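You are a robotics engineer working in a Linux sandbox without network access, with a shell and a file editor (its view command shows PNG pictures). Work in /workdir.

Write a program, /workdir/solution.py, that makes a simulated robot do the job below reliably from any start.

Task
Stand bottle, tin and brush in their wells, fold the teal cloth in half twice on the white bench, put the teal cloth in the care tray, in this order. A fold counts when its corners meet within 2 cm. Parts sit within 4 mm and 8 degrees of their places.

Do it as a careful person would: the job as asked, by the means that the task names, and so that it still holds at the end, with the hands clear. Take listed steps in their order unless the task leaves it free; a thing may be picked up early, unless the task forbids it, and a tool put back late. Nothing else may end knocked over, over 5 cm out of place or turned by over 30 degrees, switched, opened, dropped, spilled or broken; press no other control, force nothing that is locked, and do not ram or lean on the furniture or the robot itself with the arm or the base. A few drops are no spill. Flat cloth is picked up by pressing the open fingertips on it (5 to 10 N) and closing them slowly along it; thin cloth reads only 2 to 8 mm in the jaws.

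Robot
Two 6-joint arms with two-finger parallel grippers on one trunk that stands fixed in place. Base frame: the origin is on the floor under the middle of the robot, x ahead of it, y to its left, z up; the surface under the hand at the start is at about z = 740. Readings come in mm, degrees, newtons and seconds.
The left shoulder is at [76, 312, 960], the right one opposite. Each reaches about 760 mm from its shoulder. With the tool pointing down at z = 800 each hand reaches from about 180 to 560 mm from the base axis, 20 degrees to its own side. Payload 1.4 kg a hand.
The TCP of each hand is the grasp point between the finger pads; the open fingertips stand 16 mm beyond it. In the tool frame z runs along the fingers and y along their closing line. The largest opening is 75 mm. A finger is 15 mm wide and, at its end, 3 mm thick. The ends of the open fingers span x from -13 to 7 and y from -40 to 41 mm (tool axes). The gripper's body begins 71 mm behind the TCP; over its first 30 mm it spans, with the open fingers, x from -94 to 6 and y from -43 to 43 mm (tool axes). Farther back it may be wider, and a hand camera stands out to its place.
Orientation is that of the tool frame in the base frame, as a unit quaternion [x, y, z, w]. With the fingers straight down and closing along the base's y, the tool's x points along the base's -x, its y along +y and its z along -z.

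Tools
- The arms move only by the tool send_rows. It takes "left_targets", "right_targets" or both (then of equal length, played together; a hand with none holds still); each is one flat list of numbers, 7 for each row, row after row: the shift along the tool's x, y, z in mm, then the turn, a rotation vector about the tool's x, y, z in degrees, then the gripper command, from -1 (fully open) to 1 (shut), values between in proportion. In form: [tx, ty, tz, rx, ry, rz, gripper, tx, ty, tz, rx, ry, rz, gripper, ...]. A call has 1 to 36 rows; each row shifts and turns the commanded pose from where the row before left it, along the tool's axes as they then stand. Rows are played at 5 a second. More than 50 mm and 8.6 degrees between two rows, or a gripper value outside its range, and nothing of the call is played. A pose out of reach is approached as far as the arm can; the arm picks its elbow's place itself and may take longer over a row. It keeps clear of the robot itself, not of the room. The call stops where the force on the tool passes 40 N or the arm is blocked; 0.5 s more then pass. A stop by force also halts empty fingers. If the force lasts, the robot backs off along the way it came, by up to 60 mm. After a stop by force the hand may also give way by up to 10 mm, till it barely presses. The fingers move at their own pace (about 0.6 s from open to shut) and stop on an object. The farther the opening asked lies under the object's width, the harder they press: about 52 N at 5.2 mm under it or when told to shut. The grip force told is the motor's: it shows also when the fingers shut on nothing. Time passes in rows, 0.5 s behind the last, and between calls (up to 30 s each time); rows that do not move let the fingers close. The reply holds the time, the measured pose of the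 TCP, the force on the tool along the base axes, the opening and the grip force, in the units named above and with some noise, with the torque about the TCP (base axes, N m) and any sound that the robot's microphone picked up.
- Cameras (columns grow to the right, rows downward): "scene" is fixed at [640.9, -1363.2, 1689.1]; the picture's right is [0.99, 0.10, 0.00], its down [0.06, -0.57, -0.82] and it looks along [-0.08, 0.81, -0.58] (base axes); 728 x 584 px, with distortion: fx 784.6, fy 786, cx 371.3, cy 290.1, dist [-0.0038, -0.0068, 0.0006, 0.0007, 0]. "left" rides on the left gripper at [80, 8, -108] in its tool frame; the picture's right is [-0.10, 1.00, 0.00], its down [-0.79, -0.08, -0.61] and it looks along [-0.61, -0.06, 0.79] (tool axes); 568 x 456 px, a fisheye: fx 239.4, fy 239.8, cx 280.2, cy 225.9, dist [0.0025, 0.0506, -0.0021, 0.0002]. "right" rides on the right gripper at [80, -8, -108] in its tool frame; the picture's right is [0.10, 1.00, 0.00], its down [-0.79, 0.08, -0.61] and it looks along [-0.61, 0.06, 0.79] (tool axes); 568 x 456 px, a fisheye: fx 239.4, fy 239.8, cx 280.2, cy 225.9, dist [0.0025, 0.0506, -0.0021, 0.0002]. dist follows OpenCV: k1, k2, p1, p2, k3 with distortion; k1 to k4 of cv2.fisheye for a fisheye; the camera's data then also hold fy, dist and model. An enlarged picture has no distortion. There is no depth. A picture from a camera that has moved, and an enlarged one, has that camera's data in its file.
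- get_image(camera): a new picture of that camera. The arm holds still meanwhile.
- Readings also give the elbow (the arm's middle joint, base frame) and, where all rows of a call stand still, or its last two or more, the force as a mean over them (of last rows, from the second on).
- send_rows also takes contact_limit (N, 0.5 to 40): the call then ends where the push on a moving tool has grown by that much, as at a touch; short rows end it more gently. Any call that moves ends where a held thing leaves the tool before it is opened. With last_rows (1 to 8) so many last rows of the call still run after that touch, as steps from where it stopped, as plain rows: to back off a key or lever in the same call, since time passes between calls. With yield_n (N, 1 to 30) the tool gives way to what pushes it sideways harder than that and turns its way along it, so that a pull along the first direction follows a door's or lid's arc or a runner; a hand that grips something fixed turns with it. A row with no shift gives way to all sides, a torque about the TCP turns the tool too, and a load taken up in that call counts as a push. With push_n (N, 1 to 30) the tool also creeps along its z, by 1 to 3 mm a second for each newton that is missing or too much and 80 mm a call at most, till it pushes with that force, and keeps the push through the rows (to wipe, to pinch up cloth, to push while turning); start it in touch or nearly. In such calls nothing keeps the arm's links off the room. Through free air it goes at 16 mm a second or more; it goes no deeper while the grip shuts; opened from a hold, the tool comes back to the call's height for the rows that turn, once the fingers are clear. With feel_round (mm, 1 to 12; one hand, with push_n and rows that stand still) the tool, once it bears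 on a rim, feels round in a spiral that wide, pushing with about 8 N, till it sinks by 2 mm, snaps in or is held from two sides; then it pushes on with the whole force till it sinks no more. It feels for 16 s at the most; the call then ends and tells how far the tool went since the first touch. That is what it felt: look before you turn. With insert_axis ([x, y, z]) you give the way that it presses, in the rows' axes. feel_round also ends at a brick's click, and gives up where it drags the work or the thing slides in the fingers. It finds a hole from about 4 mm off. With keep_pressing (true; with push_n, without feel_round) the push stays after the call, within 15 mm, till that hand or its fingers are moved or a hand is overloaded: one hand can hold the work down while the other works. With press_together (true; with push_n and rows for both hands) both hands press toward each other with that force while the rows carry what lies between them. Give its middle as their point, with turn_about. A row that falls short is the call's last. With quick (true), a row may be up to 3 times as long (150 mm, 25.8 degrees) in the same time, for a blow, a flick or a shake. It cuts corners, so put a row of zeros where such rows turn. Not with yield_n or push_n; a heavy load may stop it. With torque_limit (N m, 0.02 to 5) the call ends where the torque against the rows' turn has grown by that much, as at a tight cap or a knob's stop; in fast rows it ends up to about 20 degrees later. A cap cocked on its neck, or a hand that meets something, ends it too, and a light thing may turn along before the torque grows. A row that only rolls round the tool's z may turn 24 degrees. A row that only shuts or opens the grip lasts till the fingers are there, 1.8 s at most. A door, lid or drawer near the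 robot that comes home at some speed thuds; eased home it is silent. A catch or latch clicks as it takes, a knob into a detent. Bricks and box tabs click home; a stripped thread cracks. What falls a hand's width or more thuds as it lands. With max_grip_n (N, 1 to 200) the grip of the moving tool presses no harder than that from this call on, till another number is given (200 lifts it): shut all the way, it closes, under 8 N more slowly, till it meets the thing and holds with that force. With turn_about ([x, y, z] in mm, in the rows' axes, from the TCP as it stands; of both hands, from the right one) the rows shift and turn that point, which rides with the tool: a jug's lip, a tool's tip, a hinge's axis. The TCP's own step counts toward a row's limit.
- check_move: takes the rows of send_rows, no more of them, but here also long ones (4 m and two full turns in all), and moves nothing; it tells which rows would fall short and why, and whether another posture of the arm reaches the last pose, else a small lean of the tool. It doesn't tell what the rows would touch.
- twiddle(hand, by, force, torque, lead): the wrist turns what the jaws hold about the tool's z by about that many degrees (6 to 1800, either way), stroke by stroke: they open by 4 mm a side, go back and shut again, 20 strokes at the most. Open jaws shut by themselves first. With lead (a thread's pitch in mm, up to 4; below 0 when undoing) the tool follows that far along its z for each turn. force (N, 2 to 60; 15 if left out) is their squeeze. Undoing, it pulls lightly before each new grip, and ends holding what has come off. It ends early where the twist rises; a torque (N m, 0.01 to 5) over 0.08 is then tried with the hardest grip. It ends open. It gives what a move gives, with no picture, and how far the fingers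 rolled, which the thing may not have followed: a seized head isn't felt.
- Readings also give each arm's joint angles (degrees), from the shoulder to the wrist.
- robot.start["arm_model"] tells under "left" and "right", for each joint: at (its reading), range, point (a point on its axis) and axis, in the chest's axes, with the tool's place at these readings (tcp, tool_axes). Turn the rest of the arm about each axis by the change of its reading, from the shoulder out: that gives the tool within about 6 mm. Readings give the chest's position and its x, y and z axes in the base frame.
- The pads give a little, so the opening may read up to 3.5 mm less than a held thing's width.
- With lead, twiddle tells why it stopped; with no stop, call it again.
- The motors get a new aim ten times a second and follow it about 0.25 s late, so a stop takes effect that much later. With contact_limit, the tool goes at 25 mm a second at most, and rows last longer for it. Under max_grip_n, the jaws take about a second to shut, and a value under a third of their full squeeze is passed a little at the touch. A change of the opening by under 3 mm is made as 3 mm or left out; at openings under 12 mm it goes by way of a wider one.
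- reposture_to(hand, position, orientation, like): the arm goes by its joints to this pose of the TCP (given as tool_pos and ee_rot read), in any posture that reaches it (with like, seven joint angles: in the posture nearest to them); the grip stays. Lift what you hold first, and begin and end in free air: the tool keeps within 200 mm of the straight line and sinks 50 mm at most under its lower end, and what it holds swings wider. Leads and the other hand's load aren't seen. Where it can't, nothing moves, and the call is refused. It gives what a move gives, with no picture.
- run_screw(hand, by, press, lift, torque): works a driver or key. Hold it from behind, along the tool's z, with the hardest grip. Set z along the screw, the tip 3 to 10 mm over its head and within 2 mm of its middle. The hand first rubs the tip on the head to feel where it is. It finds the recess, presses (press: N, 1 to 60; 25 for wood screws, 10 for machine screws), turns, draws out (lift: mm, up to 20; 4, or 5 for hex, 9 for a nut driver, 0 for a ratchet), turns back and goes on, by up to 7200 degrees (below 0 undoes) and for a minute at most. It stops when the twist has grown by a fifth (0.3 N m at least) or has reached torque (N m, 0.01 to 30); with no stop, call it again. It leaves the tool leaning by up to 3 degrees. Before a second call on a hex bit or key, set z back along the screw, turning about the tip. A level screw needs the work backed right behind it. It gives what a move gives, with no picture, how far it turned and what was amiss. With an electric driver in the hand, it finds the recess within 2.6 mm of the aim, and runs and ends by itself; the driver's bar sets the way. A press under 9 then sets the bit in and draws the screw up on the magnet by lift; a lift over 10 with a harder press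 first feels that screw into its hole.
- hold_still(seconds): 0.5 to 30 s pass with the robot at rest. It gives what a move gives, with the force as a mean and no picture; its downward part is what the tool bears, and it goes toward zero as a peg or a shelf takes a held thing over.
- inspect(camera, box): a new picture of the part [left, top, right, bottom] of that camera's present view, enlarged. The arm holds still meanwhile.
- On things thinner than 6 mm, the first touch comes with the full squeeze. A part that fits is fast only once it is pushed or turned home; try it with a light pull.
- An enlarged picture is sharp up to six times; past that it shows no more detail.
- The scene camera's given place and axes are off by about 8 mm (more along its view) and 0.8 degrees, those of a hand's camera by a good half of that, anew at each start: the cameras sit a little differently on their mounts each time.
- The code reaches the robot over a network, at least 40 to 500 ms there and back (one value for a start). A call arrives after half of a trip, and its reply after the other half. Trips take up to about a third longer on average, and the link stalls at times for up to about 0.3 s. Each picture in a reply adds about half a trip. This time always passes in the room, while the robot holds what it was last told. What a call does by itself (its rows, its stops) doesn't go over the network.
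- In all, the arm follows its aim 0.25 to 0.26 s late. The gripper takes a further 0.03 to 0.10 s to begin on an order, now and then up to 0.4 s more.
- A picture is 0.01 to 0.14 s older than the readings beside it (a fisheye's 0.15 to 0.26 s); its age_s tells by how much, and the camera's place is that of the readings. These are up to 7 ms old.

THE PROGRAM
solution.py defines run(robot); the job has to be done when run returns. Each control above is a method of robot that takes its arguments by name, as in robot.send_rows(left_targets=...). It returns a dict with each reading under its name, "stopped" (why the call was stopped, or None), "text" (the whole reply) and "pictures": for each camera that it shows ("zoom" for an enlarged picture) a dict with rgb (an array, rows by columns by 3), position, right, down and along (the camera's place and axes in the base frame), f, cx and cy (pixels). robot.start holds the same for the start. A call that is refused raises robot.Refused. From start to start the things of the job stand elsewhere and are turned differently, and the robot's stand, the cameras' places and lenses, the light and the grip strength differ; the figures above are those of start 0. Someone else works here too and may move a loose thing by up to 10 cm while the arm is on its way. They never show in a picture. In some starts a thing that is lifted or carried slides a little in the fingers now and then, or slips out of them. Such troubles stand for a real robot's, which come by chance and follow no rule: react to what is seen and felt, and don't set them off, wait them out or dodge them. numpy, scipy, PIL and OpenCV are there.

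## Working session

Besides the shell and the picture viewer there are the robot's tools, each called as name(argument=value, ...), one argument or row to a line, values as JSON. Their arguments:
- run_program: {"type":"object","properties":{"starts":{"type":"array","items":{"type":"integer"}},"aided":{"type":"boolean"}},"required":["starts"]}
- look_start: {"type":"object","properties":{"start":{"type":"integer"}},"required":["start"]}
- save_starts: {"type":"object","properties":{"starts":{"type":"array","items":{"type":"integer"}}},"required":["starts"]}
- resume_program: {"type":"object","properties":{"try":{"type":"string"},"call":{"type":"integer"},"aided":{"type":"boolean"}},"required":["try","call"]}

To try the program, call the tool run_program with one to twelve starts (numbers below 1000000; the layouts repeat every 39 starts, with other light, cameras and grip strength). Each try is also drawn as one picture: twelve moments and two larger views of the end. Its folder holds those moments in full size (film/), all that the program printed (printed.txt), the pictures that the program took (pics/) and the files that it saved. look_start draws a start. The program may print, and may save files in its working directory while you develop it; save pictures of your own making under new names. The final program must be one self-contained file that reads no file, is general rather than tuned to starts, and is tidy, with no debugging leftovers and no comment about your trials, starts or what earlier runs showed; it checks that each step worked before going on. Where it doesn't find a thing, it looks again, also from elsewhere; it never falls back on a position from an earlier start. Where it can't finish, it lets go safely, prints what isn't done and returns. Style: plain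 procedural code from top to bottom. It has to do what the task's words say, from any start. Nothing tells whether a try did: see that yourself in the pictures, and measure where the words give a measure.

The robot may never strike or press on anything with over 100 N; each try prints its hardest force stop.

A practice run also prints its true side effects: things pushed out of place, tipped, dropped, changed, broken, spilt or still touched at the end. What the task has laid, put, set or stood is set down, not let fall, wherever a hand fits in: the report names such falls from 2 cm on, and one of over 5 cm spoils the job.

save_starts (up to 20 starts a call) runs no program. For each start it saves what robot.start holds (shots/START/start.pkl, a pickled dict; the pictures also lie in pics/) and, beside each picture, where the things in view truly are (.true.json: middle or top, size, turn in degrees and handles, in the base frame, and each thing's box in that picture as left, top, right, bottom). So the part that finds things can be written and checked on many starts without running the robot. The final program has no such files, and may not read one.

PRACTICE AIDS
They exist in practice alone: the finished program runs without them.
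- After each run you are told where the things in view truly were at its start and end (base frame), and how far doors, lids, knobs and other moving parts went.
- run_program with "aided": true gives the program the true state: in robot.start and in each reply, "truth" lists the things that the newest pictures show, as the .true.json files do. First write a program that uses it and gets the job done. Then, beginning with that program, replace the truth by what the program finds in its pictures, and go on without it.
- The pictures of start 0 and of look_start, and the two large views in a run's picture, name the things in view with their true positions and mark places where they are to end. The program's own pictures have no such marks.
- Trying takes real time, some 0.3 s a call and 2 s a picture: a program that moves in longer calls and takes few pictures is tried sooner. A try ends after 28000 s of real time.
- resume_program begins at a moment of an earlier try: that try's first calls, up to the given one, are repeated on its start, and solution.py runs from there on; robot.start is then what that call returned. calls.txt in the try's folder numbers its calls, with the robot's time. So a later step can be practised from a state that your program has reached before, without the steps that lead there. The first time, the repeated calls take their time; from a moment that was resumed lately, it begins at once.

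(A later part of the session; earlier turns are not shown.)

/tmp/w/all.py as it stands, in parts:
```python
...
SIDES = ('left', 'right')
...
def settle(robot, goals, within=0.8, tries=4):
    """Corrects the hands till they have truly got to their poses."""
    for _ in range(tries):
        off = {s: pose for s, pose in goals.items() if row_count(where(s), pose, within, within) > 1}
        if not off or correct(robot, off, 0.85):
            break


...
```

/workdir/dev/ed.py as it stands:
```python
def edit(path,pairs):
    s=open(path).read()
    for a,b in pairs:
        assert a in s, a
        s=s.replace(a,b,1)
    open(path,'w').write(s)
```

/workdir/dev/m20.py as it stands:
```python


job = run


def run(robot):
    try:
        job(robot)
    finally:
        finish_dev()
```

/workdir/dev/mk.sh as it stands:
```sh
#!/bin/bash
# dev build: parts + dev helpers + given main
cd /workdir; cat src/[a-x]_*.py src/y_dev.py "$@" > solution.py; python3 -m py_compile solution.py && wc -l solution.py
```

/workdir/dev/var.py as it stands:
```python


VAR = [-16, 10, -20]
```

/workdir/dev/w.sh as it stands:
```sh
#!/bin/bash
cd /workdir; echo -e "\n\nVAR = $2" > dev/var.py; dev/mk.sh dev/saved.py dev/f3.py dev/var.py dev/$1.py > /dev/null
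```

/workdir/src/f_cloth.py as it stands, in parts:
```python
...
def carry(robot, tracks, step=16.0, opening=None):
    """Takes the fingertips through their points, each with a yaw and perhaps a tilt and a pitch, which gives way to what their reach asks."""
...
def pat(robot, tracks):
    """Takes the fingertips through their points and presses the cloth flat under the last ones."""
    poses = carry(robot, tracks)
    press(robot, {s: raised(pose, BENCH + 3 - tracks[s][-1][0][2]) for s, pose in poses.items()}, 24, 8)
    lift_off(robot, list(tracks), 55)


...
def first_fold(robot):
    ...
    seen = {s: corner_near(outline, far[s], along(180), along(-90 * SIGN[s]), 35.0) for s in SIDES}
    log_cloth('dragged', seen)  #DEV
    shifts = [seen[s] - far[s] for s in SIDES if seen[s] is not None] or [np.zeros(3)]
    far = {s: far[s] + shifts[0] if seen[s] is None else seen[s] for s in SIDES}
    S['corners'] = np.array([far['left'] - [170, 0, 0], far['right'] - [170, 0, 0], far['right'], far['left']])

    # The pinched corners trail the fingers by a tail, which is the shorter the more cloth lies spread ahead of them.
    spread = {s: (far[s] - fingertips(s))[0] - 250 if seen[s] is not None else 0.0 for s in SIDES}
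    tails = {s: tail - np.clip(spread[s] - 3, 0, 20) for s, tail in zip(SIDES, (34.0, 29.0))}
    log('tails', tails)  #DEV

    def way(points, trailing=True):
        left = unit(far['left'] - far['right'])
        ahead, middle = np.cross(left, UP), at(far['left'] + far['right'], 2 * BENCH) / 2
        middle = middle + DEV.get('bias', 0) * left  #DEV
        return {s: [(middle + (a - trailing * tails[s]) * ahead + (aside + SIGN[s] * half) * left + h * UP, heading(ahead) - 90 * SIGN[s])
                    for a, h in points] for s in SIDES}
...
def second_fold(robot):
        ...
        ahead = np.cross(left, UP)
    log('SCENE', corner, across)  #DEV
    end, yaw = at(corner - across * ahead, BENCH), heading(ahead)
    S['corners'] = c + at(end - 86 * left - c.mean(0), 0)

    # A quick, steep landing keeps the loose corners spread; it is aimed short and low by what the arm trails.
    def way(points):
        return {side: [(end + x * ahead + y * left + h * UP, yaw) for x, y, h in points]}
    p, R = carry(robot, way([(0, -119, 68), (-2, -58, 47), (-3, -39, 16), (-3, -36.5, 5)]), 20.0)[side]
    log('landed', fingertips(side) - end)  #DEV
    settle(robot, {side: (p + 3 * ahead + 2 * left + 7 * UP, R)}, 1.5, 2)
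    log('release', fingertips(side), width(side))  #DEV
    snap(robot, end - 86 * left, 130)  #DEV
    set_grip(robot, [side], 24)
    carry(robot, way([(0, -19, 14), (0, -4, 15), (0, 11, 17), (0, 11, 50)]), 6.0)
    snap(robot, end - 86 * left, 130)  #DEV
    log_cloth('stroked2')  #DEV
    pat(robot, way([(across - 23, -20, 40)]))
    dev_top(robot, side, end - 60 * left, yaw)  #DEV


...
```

```bash
cd /workdir; cat src/y_dev.py; cat dev/f3.py; cat dev/m28.py; cat dev/f2.py; cat dev/a23.py; cat dev/a51.py; cat dev/a58.py
```

```text
# ---- dev helpers
import time, pickle
DEV = {'log': open('log.txt', 'w'), 'pics': [], 'snaps': [], 't0': time.time()}
np.set_printoptions(suppress=True, precision=1, linewidth=200)


def log(*a):
    print(*a, file=DEV['log'], flush=True)


def say(*a):
    print(*a); log(*a)


def note(reply):
    if 'left_tool_pos' in reply:
        S['last'] = reply
    if 'truth' in reply:
        DEV['truth'] = reply['truth']
    DEV['calls'] = DEV.get('calls', -1) + 1
    return reply


def log_play(paths, options):
    r = S['last']
    for s in paths:
        p, R = reading(s)
        log(f"  #{DEV['calls']} t{r['t']} {s[0]} n{len(paths[s])} p{where(s)[0]} d{p - S['aim'][s][0]} dR{vec_of(R @ S['aim'][s][1].T)} F{force(s)} w{width(s)} g{r[s + '_grasp_force']}", options or '', r['stopped'] or '')
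    extra = [l for l in r['text'].split('\n') if not l.startswith(('left_', 'right_', 'chest', 't:', 'right joints', 'left joints', 'stopped'))]
    extra = [l for l in extra if not l.startswith('stops so far')]
    if extra: log('     TEXT', extra)


def log_picture(name, cam):
    DEV['pics'].append((DEV['calls'], name, {k: v for k, v in cam.items() if k != 'rgb'}, {t['name'] + ('_top' if 'top' in t else ''): t for t in DEV.get('truth', [])}))
    log(f"  #{DEV['calls']} picture {name}", 'zoom' if 'model' not in cam else '')


def log_learn(cam, righted, seen):
    side = cam['side']
    if seen:
        log('  learn', side, 'before', seen[0] - cam['position'], vec_of(seen[1].T @ axes_of(cam)), 'after', seen[0] - righted['position'], vec_of(seen[1].T @ axes_of(righted)), 'tips', len(S['tips'][side]), S['errors'][side])
    else:
        log('  learn', side, 'nothing')


def truth(name, key='centre'):
    for t in DEV.get('truth', []):
        if name in t['name'] and key in t:
            return t


def snap(robot, centre, half):
    DEV['snaps'].append(close_up(robot, 'scene', around(np.array(centre, float), half))['rgb'])


def hand_snap(robot, side):
    DEV['snaps'].append(picture(robot, side)['rgb'])


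def tip_snap(robot, side):
    DEV['snaps'].append(picture(robot, side, [184, 130, 384, 290])['rgb'])


def sheet(cols=5, w=340, name='sheet.png'):
    ims = []
    for i in DEV['snaps']:
        k = min(w / i.shape[1], w * .8 / i.shape[0]); im = np.zeros((int(w * .8), w, 3), np.uint8)
        j = cv2.resize(i[:, :, ::-1], (int(i.shape[1] * k), int(i.shape[0] * k)), interpolation=cv2.INTER_AREA)
        im[:j.shape[0], :j.shape[1]] = j[:im.shape[0], :im.shape[1]]; cv2.putText(im, str(len(ims)), (4, 18), 0, .6, (0, 0, 255), 2); ims.append(im)
    while len(ims) % cols: ims.append(ims[0] * 0)
    if ims: cv2.imwrite(name, np.vstack([np.hstack(ims[i:i + cols]) for i in range(0, len(ims), cols)]))


def true_corners(tag='', out=None):
    t = truth('cloth')
    if not t: return None
    c = np.array(t['own_corners'])
    (out or log)(tag, 'CLOTH', c.astype(int).tolist(), 'top', t['top_z'], 'open', t['lies_open'], 'd03 %.0f d12 %.0f d01 %.0f d23 %.0f d02 %.0f d13 %.0f' % tuple(norm(c[i] - c[j]) for i, j in ((0, 3), (1, 2), (0, 1), (2, 3), (0, 2), (1, 3))))
    return c


def plain_state():
    return {k: v for k, v in S.items() if k not in ('last', 'cloth_view')}


def finish_dev():
    sheet()
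    pickle.dump({'pics': DEV['pics'], 'S': plain_state()}, open('dev.pkl', 'wb'))
    log('real time', time.time() - DEV['t0'])


NAMES = {'bottle': 'polish bottle', 'tin': 'wax tin', 'brush': 'upholstery brush'}


def log_fit(kind, name, pose, agree, change=None):
    t = truth(NAMES[name]) if kind != 'well' else None
    mid = pose[0] + pose[1][:, 2] * BLOCKS[name][-1][4] / 2
    DEV['pics'][-1][2]['tag'] = (kind, name, pose)
    log('  FIT', kind, name, np.round(agree, 2).tolist(), 'foot', pose[0], 'tilt', np.degrees(pose[1][:2, 2]), '' if change is None else f'change {change[0]} {vec_of(change[1])}',
        '' if not t else f"true {t['centre']} tilt {t['tilt']} err {mid - t['centre']}")


def log_cloth(tag, *more):
    t = truth('cloth')
    cams = [m for m in more if isinstance(m, dict) and 'rgb' in m]
    more = [m for m in more if not (isinstance(m, dict) and 'rgb' in m)]
    if cams: DEV['snaps'].append(cams[0]['rgb'])
    if tag == 'measured': more += [S['corners'][:, :2].astype(int).tolist(), side_lengths(S['corners'])]
    log(tag, *more)
    if t:
        c = np.array(t['own_corners'], float)
        if 'T' not in DEV:
            m = S['corners'][:, :2]; a = c[:, :2] - c[:, :2].mean(0); b = m - m.mean(0)
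            ang = np.degrees(np.arctan2(np.sum(a[:, 0] * b[:, 1] - a[:, 1] * b[:, 0]), np.sum(a * b)))
            DEV['T'] = (rotv([0, 0, ang]), at(c.mean(0), 0), at(m.mean(0), 0))
        R, a, b = DEV['T']; c = (c - a) @ R.T + b
        log('   TRUE', np.round(c).astype(int).tolist(), 'top', t['top_z'], 'open', t['lies_open'], 'd03 %.0f d12 %.0f d01 %.0f d23 %.0f d02 %.0f d13 %.0f' % tuple(norm(c[i] - c[j]) for i, j in ((0, 3), (1, 2), (0, 1), (2, 3), (0, 2), (1, 3))))


def dev_grips(robot, sides):
    for s in sides:
        DEV['snaps'].append(picture(robot, s, [150, 110, 410, 320])['rgb'])


def dev_top(robot, side, middle, yaw):
    set_grip(robot, [side], 75)
    carry(robot, {side: [(at(middle, BENCH + 110) - 10 * along(yaw), yaw)]})
    wait(robot, [side])
    cam = picture(robot, side)
    grid = level_grid(np.zeros(3), (130, 130), 0.8)[::-1, ::-1].transpose(1, 0, 2) @ rotv([0, 0, yaw]).T + at(middle, BENCH + 8) - 26 * along(yaw + 90)
    im = sample(cam['rgb'], project(cam, grid)).copy()
    im[::25, ::25] = 255, 0, 0
    DEV['snaps'].append(im)


def dev_rel(robot, tag, centre=None, half=150):
    t = truth('cloth')
    snap(robot, centre if centre is not None else np.array(t['centre'], float), half)
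    t = truth('cloth')
    if t:
        c = np.array(t['own_corners'], float)
        say(tag, 'c3', c[3].astype(int).tolist(), str((c[:3] - c[3]).astype(int).tolist()).replace(', ', ','), 'max %.0f' % norm(c[:, None] - c[None]).max())


def resumed(robot):
    import os, re
    n = int(re.search(r'start(\d+)', os.getcwd()).group(1))
    begin(robot)
    S.update(SAVED[n])
    for camera in ('scene', *SIDES): picture(robot, camera)
    DEV['T'] = (np.eye(3), np.zeros(3), np.zeros(3))
    return n


def prep2(robot, c, across):
    S['corners'] = np.array([at(p, CLOTH_LEVEL) for p in c]); c = S['corners']
    ahead, left = cloth_axes(); yaw = heading(ahead); side = 'left'
    drag = max(c[3][1] - max(185, S['tray'][1] + TRAY_HALF[1] + 390), 10)
    end = at(c[3] - across * ahead - drag * left, BENCH)
    carry(robot, {side: [(end - 280 * left + 55 * UP, yaw)]})
    return end, ahead, left, yaw


def swing2(robot, end, ahead, left, yaw, way, step=16.0):
    return carry(robot, {'left': [(end + a * left + x * ahead + h * UP, yaw + dy, tilt, pitch) for a, h, x, dy, tilt, pitch in [(*w, 0, 0, 0, 0)[:6] for w in way]]}, step)


BASE = [(-260, 70), (-190, 80), (-122, 65), (-66, 40), (-41, 19), (-37.5, 11)]
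BACK = [(-45, 25), (-70, 50), (-125, 80), (-190, 90), (-260, 70), (-281, 55)]
CS = {31: ([[298, 320], [314, -33], [484, -22], [465, 319]], 79.5), 100: ([[290, 302], [306, -56], [475, -47], [459, 295]], 79.2)}


def run(robot):
    import os, re
    n = int(re.search(r'start(\d+)', os.getcwd()).group(1)); k = n // 39
    try:
        begin(robot)
        assert get_bearings(robot)
        log_cloth('surveyed')
        DEV['bias'] = VAR[k % len(VAR)]
        log('PAR', DEV['bias'])
        say('done', fold_and_stow(robot))
        let_go(robot)
    finally:
        finish_dev()


def second_fold_x(robot, opening, tilt, lead, roll, short, h0, wide, over_by=0.0, across=80.0):
    side = 'left'
    ahead, left = cloth_axes()
    yaw, c = heading(ahead), S['corners']
    point = c[2] - across * ahead
    outlines = hover(robot, {side: (point, left, yaw)}, opening)
    line = outlines and edge_line(outlines[side], point, left, 20.0)
    pinch(robot, {side: (line[0], left, yaw)}, opening, 10, tilt, lead)
    say('plies', width(side), squeeze(side), round(plies(side), 1))
    lift_off(robot, [side], 25)
    drag = max(c[3][1] - max(185, S['tray'][1] + TRAY_HALF[1] + 390), 10)
    end = at(c[3] - across * ahead - drag * left, BENCH)
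    carry(robot, {side: [(end - 290 * left + 45 * UP, yaw), (end - 260 * left + 70 * UP, yaw)]})
    carry(robot, {side: [(end - 191 * left + 80 * UP, yaw)]})
    cam = picture(robot, side)
    corner = corner_near(outline_in(cam), end + across * ahead, -ahead, -left, 30.0)
    line = edge_line(outline_in(cam), end, -left, 70.0)
    log_cloth('dragged2', corner, line, end + across * ahead)
    if corner is not None and line is not None:
        corner = on_level(cam, project(cam, corner), BENCH + 9)
        left = -line[1]
        ahead = np.cross(left, UP)
        end, yaw = at(corner - across * ahead, BENCH), heading(ahead)
    settle(robot, carry(robot, {side: [(end + (a - short) * left + h * UP, yaw, -roll * k) for a, h, k in ((-85, 65, .5), (-29, 40, .9), (-4, h0 + 8, 1), (0, h0, 1))]}), 1.5, 2)
    log('release', fingertips(side), width(side))
    snap(robot, end - 86 * left, 130)
    p = end - short * left + h0 * UP
    if roll:
        p = p + (wide - 5) / 2 * (np.sin(np.radians(roll)) * UP - np.cos(np.radians(roll)) * left)
        carry(robot, {side: [(p, yaw, -roll)]}, 4.0, wide)
    else:
        set_grip(robot, [side], wide)
    snap(robot, end - 86 * left, 130)
    out = at(end + (8 + 0.3 * roll) * left, p[2] + 1)
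    carry(robot, {side: [(out, yaw, -roll), (out + 50 * UP, yaw, -roll / 2)]}, 6.0)
    dev_top(robot, side, end - 60 * left, yaw)
    park(robot, SIDES)
    dev_rel(robot, 'F2', end - 86 * left, 130)
import sys,glob,re,ast,numpy as np
for d in sorted(glob.glob(f'/workdir/runs/{sys.argv[1]}_start*'),key=lambda d:(int(d.split('start')[1])%39,int(d.split('start')[1]))):
    L=open(d+'/log.txt').read().replace('np.float64','').split('\n')
    out=[d.split('_')[-1]]
    for i,l in enumerate(L):
        if l.startswith('PINCH'): out.append('P'+re.sub(r'[\[\] ]','',l[5:].split(')] [')[0])+')')
        if l.startswith(('INTRAY','STOW')): out.append(l.replace('STOW pitch','p').split('[')[0][:5] if l[0]=='S' else l)
        if l.startswith(('LIFT','STILL','RUFFLES')): out.append(l[0]+l.split(' ',1)[1].replace(' ','/'))
        if l.startswith('tails'): out.append('T'+'/'.join('%.0f'%float(x) for x in re.findall(r'[\d.]+',l)))
        if l.startswith('PAR'): out.append('\n     '+l)
        if l.startswith(('measured','end')) and i+1<len(L) and 'TRUE' in L[i+1]:
            c=np.array(ast.literal_eval(L[i+1].split('TRUE')[1].split('top')[0].strip()))
            D=np.linalg.norm(c[:,None]-c[None],axis=2)
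            if D[0,3]>200: continue
            if D[0,1]>200: out.append(f"F1 c0-c3{(c[0]-c[3]).tolist()} c1-c2{(c[1]-c[2]).tolist()}".replace(', ',','))
            else: out.append(f"{'END' if l.startswith('end') else 'F2'} {(c[:3,:2]-c[3,:2]).tolist()} max {D.max():.0f}".replace(', ',','))
        if 'stopped' in l or 'TEXT' in l: out.append('!'+l.split('stopped')[-1][:60] if 'stopped' in l else '!'+l[12:90])
    print(' '.join(out))
import glob,re,sys,ast,numpy as np
np.set_printoptions(suppress=True,precision=1,linewidth=220)
def true(l): return np.array(ast.literal_eval(l.split('TRUE')[1].split('top')[0].strip()),float)
vecs=lambda s:[np.array(a.replace(',',' ').split(),float) for a in re.findall(r'\[([-\d. ,]+)\]',s)]
for d in sorted(sum([glob.glob(f'/workdir/runs/{r}_start*') for r in sys.argv[1:]],[]),key=lambda d:(int(d.split('start')[1])%39,int(d.split('start')[1]))):
    L=open(d+'/log.txt').read().replace('np.float64','').split('\n')
    s=next((k for k,l in enumerate(L) if l.startswith('SCENE')),None)
    if s is None: continue
    i=[k for k in range(s) if L[k].startswith('dragged2')][-1]
    pred=vecs(L[i])[-1]; hand=vecs(L[s])[-1]; t=true(L[i+1])
    j=next(k for k in range(i,len(L)) if L[k].startswith('measured')); e=true(L[j+1])
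    r=next(k for k in range(i,len(L)) if L[k].startswith('release')); rel=vecs(L[r])[0]
    print(d.split('/')[-1].replace('start','').ljust(8),'pred-c3',(pred-t[3])[:2],'hand-c3',(hand-t[3])[:2],'moved',(e[3]-t[3])[:2],'rel-c3',rel-e[3],'c0',e[0]-e[3],'c1',e[1]-e[3],'c2',e[2]-e[3])
# fold 2: corner c2 from the hand at hover, and what predicts the final x error
exec(open('/workdir/dev/lib.py').read())
import sys,re,ast
from multiprocessing import Pool
def true(l): return np.array(ast.literal_eval(l.split('TRUE')[1].split('top')[0].strip()),float)
vecs=lambda s:[np.array(a.replace(',',' ').split(),float) for a in re.findall(r'\[([-\d. ,]+)\]',s)]
def one(d):
    cams,S_=load_run(d); S.clear(); S.update(S_)
    L=open(d+'/log.txt').read().replace('np.float64','').split('\n')
    s=next((k for k,l in enumerate(L) if l.startswith('SCENE')),None)
    if s is None: return None
    m=[k for k in range(s) if L[k].startswith('measured')][-1]
    c=np.array([at(v,CLOTH_LEVEL) for v in vecs(L[m])[:4]])+[.5,0,0]; t=true(L[m+1]); S['corners']=c; ahead,left=cloth_axes()
    e=[k for k in range(m,s) if L[k].startswith('edge')][0]; n=int(re.match(r'  #(\d+)',L[e-1]).group(1))
    cam=[x for x in cams if x['n']==n][0]
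    ol=max((outline_in({**cam, 'teal': teal}) for teal in (TEAL, 0.15)), key=lambda o: np.sum(norm(o[0]-c[2])<50))
    h=corner_near(ol,c[2],-ahead,left,22.)
    ln=edge_line(ol,c[2]+25*left,-ahead,25.)
    p=[k for k in range(m,s) if L[k].startswith('pressed')][-1]; pi=[k for k in range(m,s) if L[k].startswith('PINCH')][-1]
    creep=(vecs([l for l in L[p:pi] if l.startswith('  #')][-1])[0]-vecs([l for l in L[:p] if l.startswith('  #')][-1])[0])
    across=float(L[s].split()[-1])
    j=next(k for k in range(s,len(L)) if L[k].startswith('measured')); f=true(L[j+1])
    js=[k for k in range(s,len(L)) if L[k].startswith('measured')]; f=true(L[js[-1]+1])
    r=next(k for k in range(s,len(L)) if L[k].startswith('release')); rel=vecs(L[r])[0]
    hand3=vecs(L[s])[-1]; i=[k for k in range(s) if L[k].startswith('dragged2')][-1]; t3=true(L[i+1])[3]
    fin=(f[:3]-f[3])@np.array([ahead,left,UP]).T
    return d[5:].replace('start',''),(c[2]-t[2])@ahead,np.nan if h is None else (h-t[2])@ahead,np.nan if ln is None else (ln[0]-t[2])@ahead,(t[1]-t[2])@ahead,t[1][2]-t[2][2],creep@ahead,across,(hand3-t3)@ahead,(rel-hand3)@ahead+across,*fin.ravel()
ds=[d for r in sys.argv[1:] for d in sorted(glob.glob(f'runs/{r}_*'))]
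with Pool(8) as p: R=[r for r in p.map(one,ds) if r]
print('run     scene2 hand2 line2 c1x c1z creep across hand3 relerr | c0 | c1 | c2')
for r in R: print(r[0].ljust(8),' '.join('%5.1f'%x for x in r[1:10]),'|',' '.join('%3.0f'%x for x in r[10:]))
pickle.dump(R,open('/tmp/w/a58.pkl','wb'))
```

```bash
cd /workdir; dev/w.sh m41 "[-16,12.5,-20]"; ls runs | tail -5
```

```text
063_start43
064_start20
065_start113
066_start87
067_start61
```

resume_program(
  try="063_start20",
  call=350,
  aided=true,
)

```text
start 20: the program ran to its end; ended at 405 s after 20 calls; force stops 0; side effects: none; picture: runs/068_start20/film.png
truly, at the start (base frame, mm): polish bottle middle [772.0, 242.0, 797.0], turned 103.0 degrees; wax tin middle [569.0, 413.0, 756.0], turned 44.0 degrees; upholstery brush middle [495.0, 292.0, 758.0], turned 69.0 degrees; teal cloth middle [529.0, 42.0, 741.0], its own corners [[342.0, 208.0, 741.0], [366.0, -135.0, 741.0], [707.0, -117.0, 741.0], [683.0, 225.0, 741.0]], 100% lying open; white bench top [645.0, 35.0, 740.0], turned -90.0 degrees; care tray top [461.0, -275.0, 744.0], turned -90.0 degrees; care tray middle [495.0, -275.0, 752.0], turned -90.0 degrees
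truly, at the end (base frame, mm): polish bottle middle [604.0, -194.0, 801.0], turned 40.0 degrees; wax tin middle [606.0, -252.0, 760.0], turned 22.0 degrees; upholstery brush middle [606.0, -336.0, 762.0], turned 89.0 degrees; teal cloth middle [393.0, 168.0, 746.0], its own corners [[469.0, 252.0, 742.0], [463.0, 259.0, 744.0], [466.0, 249.0, 754.0], [464.0, 255.0, 741.0]], 26% lying open; white bench top [645.0, 35.0, 740.0], turned -90.0 degrees; care tray top [460.0, -275.0, 744.0], turned -90.0 degrees; care tray middle [494.0, -275.0, 752.0], turned -90.0 degrees
before c3 [464, 255, 741] [[6,-3,1],[-14,2,2],[0,-10,25]] max 29
after c3 [464, 255, 741] [[5,-3,1],[-1,4,3],[2,-6,13]] max 14
```

resume_program(
  try="056_start87",
  call=115,
  aided=true,
)

```text
start 87: the program ran to its end; ended at 206 s after 18 calls; force stops 0; side effects: none; picture: runs/069_start87/film.png
truly, at the start (base frame, mm): polish bottle middle [583.0, 402.0, 797.0], turned 16.0 degrees; wax tin middle [348.0, 379.0, 756.0], turned -12.0 degrees; upholstery brush middle [430.0, 552.0, 758.0], turned 23.0 degrees; teal cloth middle [472.0, 139.0, 741.0], its own corners [[297.0, 318.0, 741.0], [297.0, -25.0, 741.0], [638.0, -33.0, 741.0], [639.0, 311.0, 741.0]], 100% lying open; white bench top [595.0, 135.0, 740.0], turned -90.0 degrees; care tray top [411.0, -175.0, 744.0], turned -90.0 degrees; care tray middle [445.0, -175.0, 752.0], turned -90.0 degrees
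truly, at the end (base frame, mm): polish bottle middle [583.0, 402.0, 797.0], turned 16.0 degrees; wax tin middle [348.0, 379.0, 756.0], turned -12.0 degrees; upholstery brush middle [430.0, 552.0, 758.0], turned 23.0 degrees; teal cloth middle [392.0, 236.0, 746.0], its own corners [[467.0, 321.0, 742.0], [452.0, 309.0, 744.0], [472.0, 316.0, 753.0], [459.0, 324.0, 741.0]], 27% lying open; white bench top [595.0, 135.0, 740.0], turned -90.0 degrees; care tray top [411.0, -175.0, 744.0], turned -90.0 degrees; care tray middle [445.0, -175.0, 752.0], turned -90.0 degrees
before c3 [459, 324, 741] [[7,-3,1],[-12,-1,2],[3,-10,23]] max 27
after c3 [459, 324, 741] [[8,-3,1],[-7,-15,3],[13,-8,12]] max 23
```

resume_program(
  try="056_start61",
  call=103,
  aided=true,
)

```text
start 61: the program ran to its end; ended at 203 s after 20 calls; force stops 0; side effects: none; picture: runs/070_start61/film.png
truly, at the start (base frame, mm): polish bottle middle [565.0, 404.0, 797.0], turned 11.0 degrees; wax tin middle [473.0, 426.0, 756.0], turned -64.0 degrees; upholstery brush middle [325.0, 354.0, 758.0], turned -99.0 degrees; teal cloth middle [490.0, 110.0, 741.0], its own corners [[335.0, 307.0, 741.0], [298.0, -35.0, 741.0], [636.0, -79.0, 741.0], [674.0, 262.0, 741.0]], 100% lying open; white bench top [545.0, 85.0, 740.0], turned -90.0 degrees; care tray top [361.0, -225.0, 744.0], turned -90.0 degrees; care tray middle [395.0, -225.0, 752.0], turned -90.0 degrees
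truly, at the end (base frame, mm): polish bottle middle [565.0, 404.0, 797.0], turned 11.0 degrees; wax tin middle [473.0, 426.0, 756.0], turned -64.0 degrees; upholstery brush middle [325.0, 354.0, 758.0], turned -99.0 degrees; teal cloth middle [398.0, 188.0, 746.0], its own corners [[475.0, 273.0, 744.0], [455.0, 268.0, 744.0], [468.0, 273.0, 751.0], [466.0, 275.0, 741.0]], 27% lying open; white bench top [545.0, 85.0, 740.0], turned -90.0 degrees; care tray top [361.0, -225.0, 744.0], turned -90.0 degrees; care tray middle [395.0, -225.0, 752.0], turned -90.0 degrees
before c3 [466, 275, 741] [[7,-2,0],[-12,0,3],[1,-9,25]] max 27
after c3 [466, 275, 741] [[9,-2,3],[-11,-7,3],[2,-2,10]] max 21
```

resume_program(
  try="058_start113",
  call=123,
  aided=true,
)

```text
start 113: the program ran to its end; ended at 183 s after 19 calls; force stops 0; side effects: none; picture: runs/071_start113/film.png
truly, at the start (base frame, mm): polish bottle middle [411.0, 470.0, 797.0], turned -111.0 degrees; wax tin middle [302.0, 489.0, 756.0], turned 40.0 degrees; upholstery brush middle [300.0, 381.0, 758.0], turned 31.0 degrees; teal cloth middle [395.0, 98.0, 741.0], its own corners [[220.0, 277.0, 741.0], [220.0, -66.0, 741.0], [561.0, -74.0, 741.0], [562.0, 270.0, 741.0]], 100% lying open; white bench top [495.0, 85.0, 740.0], turned -90.0 degrees; care tray top [311.0, -225.0, 744.0], turned -90.0 degrees; care tray middle [345.0, -225.0, 752.0], turned -90.0 degrees
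truly, at the end (base frame, mm): polish bottle middle [411.0, 470.0, 797.0], turned -111.0 degrees; wax tin middle [302.0, 489.0, 756.0], turned 40.0 degrees; upholstery brush middle [300.0, 381.0, 758.0], turned 31.0 degrees; teal cloth middle [382.0, 201.0, 747.0], its own corners [[455.0, 285.0, 741.0], [442.0, 292.0, 743.0], [449.0, 287.0, 750.0], [448.0, 291.0, 741.0]], 26% lying open; white bench top [495.0, 85.0, 740.0], turned -90.0 degrees; care tray top [311.0, -225.0, 744.0], turned -90.0 degrees; care tray middle [345.0, -225.0, 752.0], turned -90.0 degrees
before c3 [448, 291, 741] [[6,-5,1],[-14,0,2],[0,-9,25]] max 28
after c3 [448, 291, 741] [[7,-6,0],[-6,1,2],[1,-4,9]] max 15
```

```bash
cd /workdir; python3 - <<'E'
import sys; sys.path.insert(0,'dev')
from ed import edit
edit('src/f_cloth.py',[
("zip(SIDES, (34.0, 29.0))","zip(SIDES, (36.0, 26.0))"),
("(-2, -58, 47), (-3, -39, 16), (-3, -36.5, 5)]), 20.0)","(-2, -59, 47), (-3, -40.5, 16), (-3, -38, 5)]), 20.0)"),
("""    pat(robot, way([(across - 23, -20, 40)]))
""","""
    # A stroke along the edge runs out what the inner layers have humped up under the corner.
    settle(robot, carry(robot, way([(across - 70, -16, 40), (across - 70, -16, 12.5)])), 1.5, 2)
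    carry(robot, way([(across - 20, -16, 12.5)]), 7.0)
    pat(robot, way([(across - 20, -16, 12.5)]))
"""),
])
E
dev/mk.sh dev/m20.py
```

```text
2405 solution.py
```

run_program(
  starts=[67,39,82,76,59,77,40,41,42,44,45,46],
  aided=true,
)

```text
start 67: the program ran to its end; ended at 538 s after 397 calls; force stops 0; side effects: none; picture: runs/072_start67/film.png
truly, at the start (base frame, mm): polish bottle middle [346.0, 192.0, 797.0], turned 123.0 degrees; wax tin middle [283.0, 331.0, 756.0], turned 102.0 degrees; upholstery brush middle [698.0, 212.0, 758.0], turned -43.0 degrees; teal cloth middle [493.0, -50.0, 741.0], its own corners [[306.0, 116.0, 741.0], [330.0, -227.0, 741.0], [671.0, -210.0, 741.0], [647.0, 133.0, 741.0]], 100% lying open; white bench top [595.0, -65.0, 740.0], turned -90.0 degrees; care tray top [411.0, -375.0, 744.0], turned -90.0 degrees; care tray middle [445.0, -375.0, 752.0], turned -90.0 degrees
truly, at the end (base frame, mm): polish bottle middle [554.0, -293.0, 801.0], turned 73.0 degrees; wax tin middle [556.0, -353.0, 760.0], turned 84.0 degrees; upholstery brush middle [557.0, -434.0, 762.0], turned 90.0 degrees; teal cloth middle [398.0, -389.0, 751.0], its own corners [[477.0, -307.0, 746.0], [472.0, -300.0, 747.0], [474.0, -306.0, 750.0], [472.0, -306.0, 745.0]], 26% lying open; white bench top [595.0, -65.0, 740.0], turned -90.0 degrees; care tray top [411.0, -375.0, 744.0], turned -90.0 degrees; care tray middle [445.0, -375.0, 752.0], turned -90.0 degrees
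The job is done.

start 39: the program ran to its end; ended at 548 s after 391 calls; force stops 0; side effects: none; picture: runs/072_start39/film.png
truly, at the start (base frame, mm): polish bottle middle [370.0, 341.0, 797.0], turned 27.0 degrees; wax tin middle [521.0, 271.0, 756.0], turned -97.0 degrees; upholstery brush middle [617.0, 298.0, 758.0], turned 25.0 degrees; teal cloth middle [520.0, -2.0, 741.0], its own corners [[345.0, 176.0, 741.0], [345.0, -167.0, 741.0], [687.0, -173.0, 741.0], [686.0, 170.0, 741.0]], 100% lying open; white bench top [645.0, -15.0, 740.0], turned -90.0 degrees; care tray top [461.0, -325.0, 744.0], turned -90.0 degrees; care tray middle [495.0, -325.0, 752.0], turned -90.0 degrees
truly, at the end (base frame, mm): polish bottle middle [605.0, -245.0, 801.0], turned -56.0 degrees; wax tin middle [604.0, -300.0, 760.0], turned -118.0 degrees; upholstery brush middle [606.0, -386.0, 762.0], turned 90.0 degrees; teal cloth middle [451.0, -326.0, 749.0], its own corners [[533.0, -243.0, 745.0], [530.0, -241.0, 746.0], [528.0, -248.0, 753.0], [524.0, -242.0, 745.0]], 26% lying open; white bench top [645.0, -15.0, 740.0], turned -90.0 degrees; care tray top [461.0, -325.0, 744.0], turned -90.0 degrees; care tray middle [495.0, -325.0, 752.0], turned -90.0 degrees
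The job is done.

start 82: the program ran to its end; ended at 606 s after 418 calls; force stops 0; side effects: none; picture: runs/072_start82/film.png
truly, at the start (base frame, mm): polish bottle middle [372.0, 377.0, 797.0], turned 145.0 degrees; wax tin middle [294.0, 387.0, 756.0], turned 37.0 degrees; upholstery brush middle [508.0, 349.0, 758.0], turned 19.0 degrees; teal cloth middle [425.0, 114.0, 741.0], its own corners [[239.0, 281.0, 741.0], [261.0, -62.0, 741.0], [602.0, -47.0, 741.0], [580.0, 296.0, 741.0]], 100% lying open; white bench top [545.0, 85.0, 740.0], turned -90.0 degrees; care tray top [361.0, -225.0, 744.0], turned -90.0 degrees; care tray middle [395.0, -225.0, 752.0], turned -90.0 degrees
truly, at the end (base frame, mm): polish bottle middle [505.0, -143.0, 801.0], turned 73.0 degrees; wax tin middle [505.0, -201.0, 760.0], turned 6.0 degrees; upholstery brush middle [505.0, -284.0, 762.0], turned 90.0 degrees; teal cloth middle [354.0, -224.0, 750.0], its own corners [[440.0, -147.0, 746.0], [436.0, -145.0, 747.0], [438.0, -149.0, 754.0], [437.0, -145.0, 745.0]], 26% lying open; white bench top [545.0, 85.0, 740.0], turned -90.0 degrees; care tray top [361.0, -225.0, 744.0], turned -90.0 degrees; care tray middle [395.0, -225.0, 752.0], turned -90.0 degrees
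The job is done.

start 76: the program ran to its end; ended at 606 s after 393 calls; force stops 0; side effects: none; picture: runs/072_start76/film.png
truly, at the start (base frame, mm): polish bottle middle [440.0, 261.0, 797.0], turned -43.0 degrees; wax tin middle [561.0, 242.0, 756.0], turned 129.0 degrees; upholstery brush middle [479.0, 366.0, 758.0], turned -28.0 degrees; teal cloth middle [539.0, 9.0, 741.0], its own corners [[361.0, 185.0, 741.0], [366.0, -158.0, 741.0], [708.0, -160.0, 741.0], [703.0, 183.0, 741.0]], 100% lying open; white bench top [595.0, -15.0, 740.0], turned -90.0 degrees; care tray top [411.0, -325.0, 744.0], turned -90.0 degrees; care tray middle [445.0, -325.0, 752.0], turned -90.0 degrees
truly, at the end (base frame, mm): polish bottle middle [554.0, -244.0, 801.0], turned -109.0 degrees; wax tin middle [555.0, -302.0, 760.0], turned 129.0 degrees; upholstery brush middle [555.0, -384.0, 762.0], turned -89.0 degrees; teal cloth middle [394.0, -333.0, 750.0], its own corners [[475.0, -251.0, 746.0], [472.0, -248.0, 747.0], [471.0, -252.0, 749.0], [468.0, -250.0, 745.0]], 26% lying open; white bench top [595.0, -15.0, 740.0], turned -90.0 degrees; care tray top [411.0, -325.0, 744.0], turned -90.0 degrees
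The job is done.

start 59: the program ran to its end; ended at 467 s after 391 calls; force stops 0; side effects: none; picture: runs/072_start59/film.png
truly, at the start (base frame, mm): polish bottle middle [772.0, 242.0, 797.0], turned 103.0 degrees; wax tin middle [569.0, 413.0, 756.0], turned 44.0 degrees; upholstery brush middle [495.0, 292.0, 758.0], turned 69.0 degrees; teal cloth middle [529.0, 42.0, 741.0], its own corners [[342.0, 208.0, 741.0], [366.0, -135.0, 741.0], [707.0, -117.0, 741.0], [683.0, 225.0, 741.0]], 100% lying open; white bench top [645.0, 35.0, 740.0], turned -90.0 degrees; care tray top [461.0, -275.0, 744.0], turned -90.0 degrees; care tray middle [495.0, -275.0, 752.0], turned -90.0 degrees
truly, at the end (base frame, mm): polish bottle middle [604.0, -194.0, 801.0], turned 35.0 degrees; wax tin middle [605.0, -253.0, 760.0], turned 17.0 degrees; upholstery brush middle [604.0, -337.0, 762.0], turned 89.0 degrees; teal cloth middle [449.0, -283.0, 750.0], its own corners [[526.0, -198.0, 746.0], [526.0, -198.0, 748.0], [526.0, -203.0, 750.0], [520.0, -197.0, 745.0]], 26% lying open; white bench top [645.0, 35.0, 740.0], turned -90.0 degrees; care tray top [461.0, -275.0, 744.0], turned -90.0 degrees; care tray middle [495.0, -275.0, 752.0], turned -90.0 degrees
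The job is done.

start 77: the program ran to its end; ended at 217 s after 209 calls; force stops 1, the hardest at 40 N; side effects: none; picture: runs/072_start77/film.png
truly, at the start (base frame, mm): polish bottle middle [377.0, 232.0, 797.0], turned -61.0 degrees; wax tin middle [712.0, 150.0, 756.0], turned 19.0 degrees; upholstery brush middle [538.0, 304.0, 758.0], turned -164.0 degrees; teal cloth middle [458.0, 11.0, 741.0], its own corners [[269.0, 175.0, 741.0], [297.0, -167.0, 741.0], [637.0, -147.0, 741.0], [610.0, 195.0, 741.0]], 100% lying open; white bench top [595.0, -15.0, 740.0], turned -90.0 degrees; care tray top [411.0, -325.0, 744.0], turned -90.0 degrees; care tray middle [445.0, -325.0, 752.0], turned -90.0 degrees
truly, at the end (base frame, mm): polish bottle middle [555.0, -244.0, 801.0], turned -110.0 degrees; wax tin middle [400.0, -265.0, 768.0], turned -7.0 degrees; upholstery brush middle [538.0, 304.0, 758.0], turned -164.0 degrees; teal cloth middle [458.0, 11.0, 741.0], its own corners [[269.0, 175.0, 741.0], [297.0, -167.0, 741.0], [637.0, -147.0, 741.0], [610.0, 195.0, 741.0]], 100% lying open; white bench top [595.0, -15.0, 740.0], turned -90.0 degrees; care tray top [411.0, -325.0, 744.0], turned -90.0 degrees; care tray middle [445.0, -325.0, 752.0], turned -90.0 degrees
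Not done: stand the tin in its well; stand the brush in its well; fold the cloth in half; fold it in half again; put it in the tray

start 40: the program ran to its end; ended at 527 s after 409 calls; force stops 0; side effects: none; picture: runs/072_start40/film.png
truly, at the start (base frame, mm): polish bottle middle [296.0, 257.0, 797.0], turned -176.0 degrees; wax tin middle [392.0, 289.0, 756.0], turned 0.0 degrees; upholstery brush middle [310.0, 366.0, 758.0], turned -129.0 degrees; teal cloth middle [371.0, -19.0, 741.0], its own corners [[184.0, 148.0, 741.0], [207.0, -195.0, 741.0], [549.0, -179.0, 741.0], [526.0, 164.0, 741.0]], 100% lying open; white bench top [495.0, -15.0, 740.0], turned -90.0 degrees; care tray top [311.0, -325.0, 744.0], turned -90.0 degrees; care tray middle [345.0, -325.0, 752.0], turned -90.0 degrees
truly, at the end (base frame, mm): polish bottle middle [456.0, -244.0, 801.0], turned 123.0 degrees; wax tin middle [455.0, -302.0, 760.0], turned -11.0 degrees; upholstery brush middle [454.0, -385.0, 762.0], turned 91.0 degrees; teal cloth middle [304.0, -328.0, 749.0], its own corners [[387.0, -247.0, 746.0], [382.0, -243.0, 747.0], [383.0, -251.0, 752.0], [381.0, -245.0, 745.0]], 26% lying open; white bench top [495.0, -15.0, 740.0], turned -90.0 degrees; care tray top [311.0, -325.0, 744.0], turned -90.0 degrees; care tray middle [345.0, -325.0, 752.0], turned -90.0 degrees
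The job is done.

start 41: the program ran to its end; ended at 541 s after 391 calls; force stops 0; side effects: none; picture: runs/072_start41/film.png
truly, at the start (base frame, mm): polish bottle middle [345.0, 266.0, 797.0], turned 108.0 degrees; wax tin middle [505.0, 275.0, 756.0], turned 173.0 degrees; upholstery brush middle [419.0, 324.0, 758.0], turned 65.0 degrees; teal cloth middle [482.0, 43.0, 741.0], its own corners [[289.0, 202.0, 741.0], [325.0, -139.0, 741.0], [666.0, -110.0, 741.0], [630.0, 232.0, 741.0]], 100% lying open; white bench top [595.0, 35.0, 740.0], turned -90.0 degrees; care tray top [411.0, -275.0, 744.0], turned -90.0 degrees; care tray middle [445.0, -275.0, 752.0], turned -90.0 degrees
truly, at the end (base frame, mm): polish bottle middle [556.0, -193.0, 801.0], turned 40.0 degrees; wax tin middle [555.0, -253.0, 760.0], turned 163.0 degrees; upholstery brush middle [558.0, -334.0, 762.0], turned 89.0 degrees; teal cloth middle [399.0, -285.0, 750.0], its own corners [[479.0, -202.0, 747.0], [472.0, -203.0, 749.0], [476.0, -207.0, 756.0], [473.0, -201.0, 745.0]], 26% lying open; white bench top [595.0, 35.0, 740.0], turned -90.0 degrees; care tray top [411.0, -275.0, 744.0], turned -90.0 degrees; care tray middle [445.0, -275.0, 752.0], turned -90.0 degrees
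The job is done.

start 42: the program ran to its end; ended at 520 s after 390 calls; force stops 0; side effects: none; picture: runs/072_start42/film.png
truly, at the start (base frame, mm): polish bottle middle [488.0, 393.0, 797.0], turned 159.0 degrees; wax tin middle [574.0, 391.0, 756.0], turned 14.0 degrees; upholstery brush middle [317.0, 338.0, 758.0], turned 120.0 degrees; teal cloth middle [511.0, 112.0, 741.0], its own corners [[332.0, 286.0, 741.0], [340.0, -57.0, 741.0], [681.0, -55.0, 741.0], [673.0, 288.0, 741.0]], 100% lying open; white bench top [595.0, 85.0, 740.0], turned -90.0 degrees; care tray top [411.0, -225.0, 744.0], turned -90.0 degrees; care tray middle [445.0, -225.0, 752.0], turned -90.0 degrees
truly, at the end (base frame, mm): polish bottle middle [554.0, -144.0, 801.0], turned 82.0 degrees; wax tin middle [554.0, -200.0, 760.0], turned -16.0 degrees; upholstery brush middle [553.0, -286.0, 762.0], turned -90.0 degrees; teal cloth middle [407.0, -236.0, 749.0], its own corners [[487.0, -151.0, 747.0], [489.0, -156.0, 747.0], [488.0, -161.0, 754.0], [481.0, -150.0, 745.0]], 26% lying open; white bench top [595.0, 85.0, 740.0], turned -90.0 degrees; care tray top [411.0, -225.0, 744.0], turned -90.0 degrees; care tray middle [445.0, -225.0, 752.0], turned -90.0 degrees
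The job is done.

start 44: the program ran to its end; ended at 18 s after 18 calls; force stops 0; side effects: none; picture: runs/072_start44/film.png
truly, at the start (base frame, mm): polish bottle middle [652.0, 180.0, 797.0], turned -18.0 degrees; wax tin middle [407.0, 175.0, 756.0], turned 32.0 degrees; upholstery brush middle [372.0, 318.0, 758.0], turned -107.0 degrees; teal cloth middle [554.0, -48.0, 741.0], its own corners [[378.0, 130.0, 741.0], [379.0, -213.0, 741.0], [721.0, -219.0, 741.0], [720.0, 124.0, 741.0]], 100% lying open; white bench top [645.0, -65.0, 740.0], turned -90.0 degrees; care tray top [461.0, -375.0, 744.0], turned -90.0 degrees; care tray middle [495.0, -375.0, 752.0], turned -90.0 degrees
truly, at the end (base frame, mm): polish bottle middle [652.0, 180.0, 797.0], turned -18.0 degrees; wax tin middle [407.0, 175.0, 756.0], turned 32.0 degrees; upholstery brush middle [372.0, 318.0, 758.0], turned -107.0 degrees; teal cloth middle [554.0, -48.0, 741.0], its own corners [[378.0, 130.0, 741.0], [379.0, -213.0, 741.0], [721.0, -219.0, 741.0], [720.0, 124.0, 741.0]], 100% lying open; white bench top [645.0, -65.0, 740.0], turned -90.0 degrees; care tray top [461.0, -375.0, 744.0], turned -90.0 degrees; care tray middle [495.0, -375.0, 752.0], turned -90.0 degrees
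Not done: stand the bottle in its well; stand the tin in its well; stand the brush in its well; fold the cloth in half; fold it in half again; put it in the tray

start 45: the program ran to its end; ended at 503 s after 381 calls; force stops 0; side effects: none; picture: runs/072_start45/film.png
truly, at the start (base frame, mm): polish bottle middle [560.0, 334.0, 797.0], turned 121.0 degrees; wax tin middle [678.0, 179.0, 756.0], turned 28.0 degrees; upholstery brush middle [380.0, 351.0, 758.0], turned -85.0 degrees; teal cloth middle [455.0, 5.0, 741.0], its own corners [[260.0, 161.0, 741.0], [301.0, -180.0, 741.0], [641.0, -145.0, 741.0], [600.0, 196.0, 741.0]], 100% lying open; white bench top [595.0, -15.0, 740.0], turned -90.0 degrees; care tray top [411.0, -325.0, 744.0], turned -90.0 degrees; care tray middle [445.0, -325.0, 752.0], turned -90.0 degrees
truly, at the end (base frame, mm): polish bottle middle [554.0, -244.0, 801.0], turned 36.0 degrees; wax tin middle [555.0, -303.0, 760.0], turned 20.0 degrees; upholstery brush middle [555.0, -385.0, 762.0], turned -90.0 degrees; teal cloth middle [401.0, -333.0, 749.0], its own corners [[481.0, -250.0, 746.0], [481.0, -252.0, 748.0], [481.0, -256.0, 753.0], [474.0, -249.0, 745.0]], 26% lying open; white bench top [595.0, -15.0, 740.0], turned -90.0 degrees; care tray top [411.0, -325.0, 744.0], turned -90.0 degrees; care tray middle [445.0, -325.0, 752.0], turned -90.0 degrees
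The job is done.

start 46: the program ran to its end; ended at 516 s after 403 calls; force stops 0; side effects: none; picture: runs/072_start46/film.png
truly, at the start (base frame, mm): polish bottle middle [505.0, 324.0, 797.0], turned -9.0 degrees; wax tin middle [633.0, 413.0, 756.0], turned -57.0 degrees; upholstery brush middle [387.0, 293.0, 758.0], turned -1.0 degrees; teal cloth middle [507.0, 35.0, 741.0], its own corners [[310.0, 190.0, 741.0], [355.0, -151.0, 741.0], [694.0, -114.0, 741.0], [650.0, 227.0, 741.0]], 100% lying open; white bench top [645.0, 35.0, 740.0], turned -90.0 degrees; care tray top [461.0, -275.0, 744.0], turned -90.0 degrees; care tray middle [495.0, -275.0, 752.0], turned -90.0 degrees
truly, at the end (base frame, mm): polish bottle middle [605.0, -194.0, 801.0], turned -75.0 degrees; wax tin middle [607.0, -252.0, 760.0], turned -87.0 degrees; upholstery brush middle [608.0, -335.0, 762.0], turned 90.0 degrees; teal cloth middle [453.0, -289.0, 750.0], its own corners [[535.0, -211.0, 747.0], [535.0, -209.0, 752.0], [540.0, -215.0, 751.0], [530.0, -210.0, 745.0]], 27% lying open; white bench top [645.0, 35.0, 740.0], turned -90.0 degrees; care tray top [461.0, -275.0, 744.0], turned -90.0 degrees; care tray middle [495.0, -275.0, 752.0], turned -90.0 degrees
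The job is done.
```

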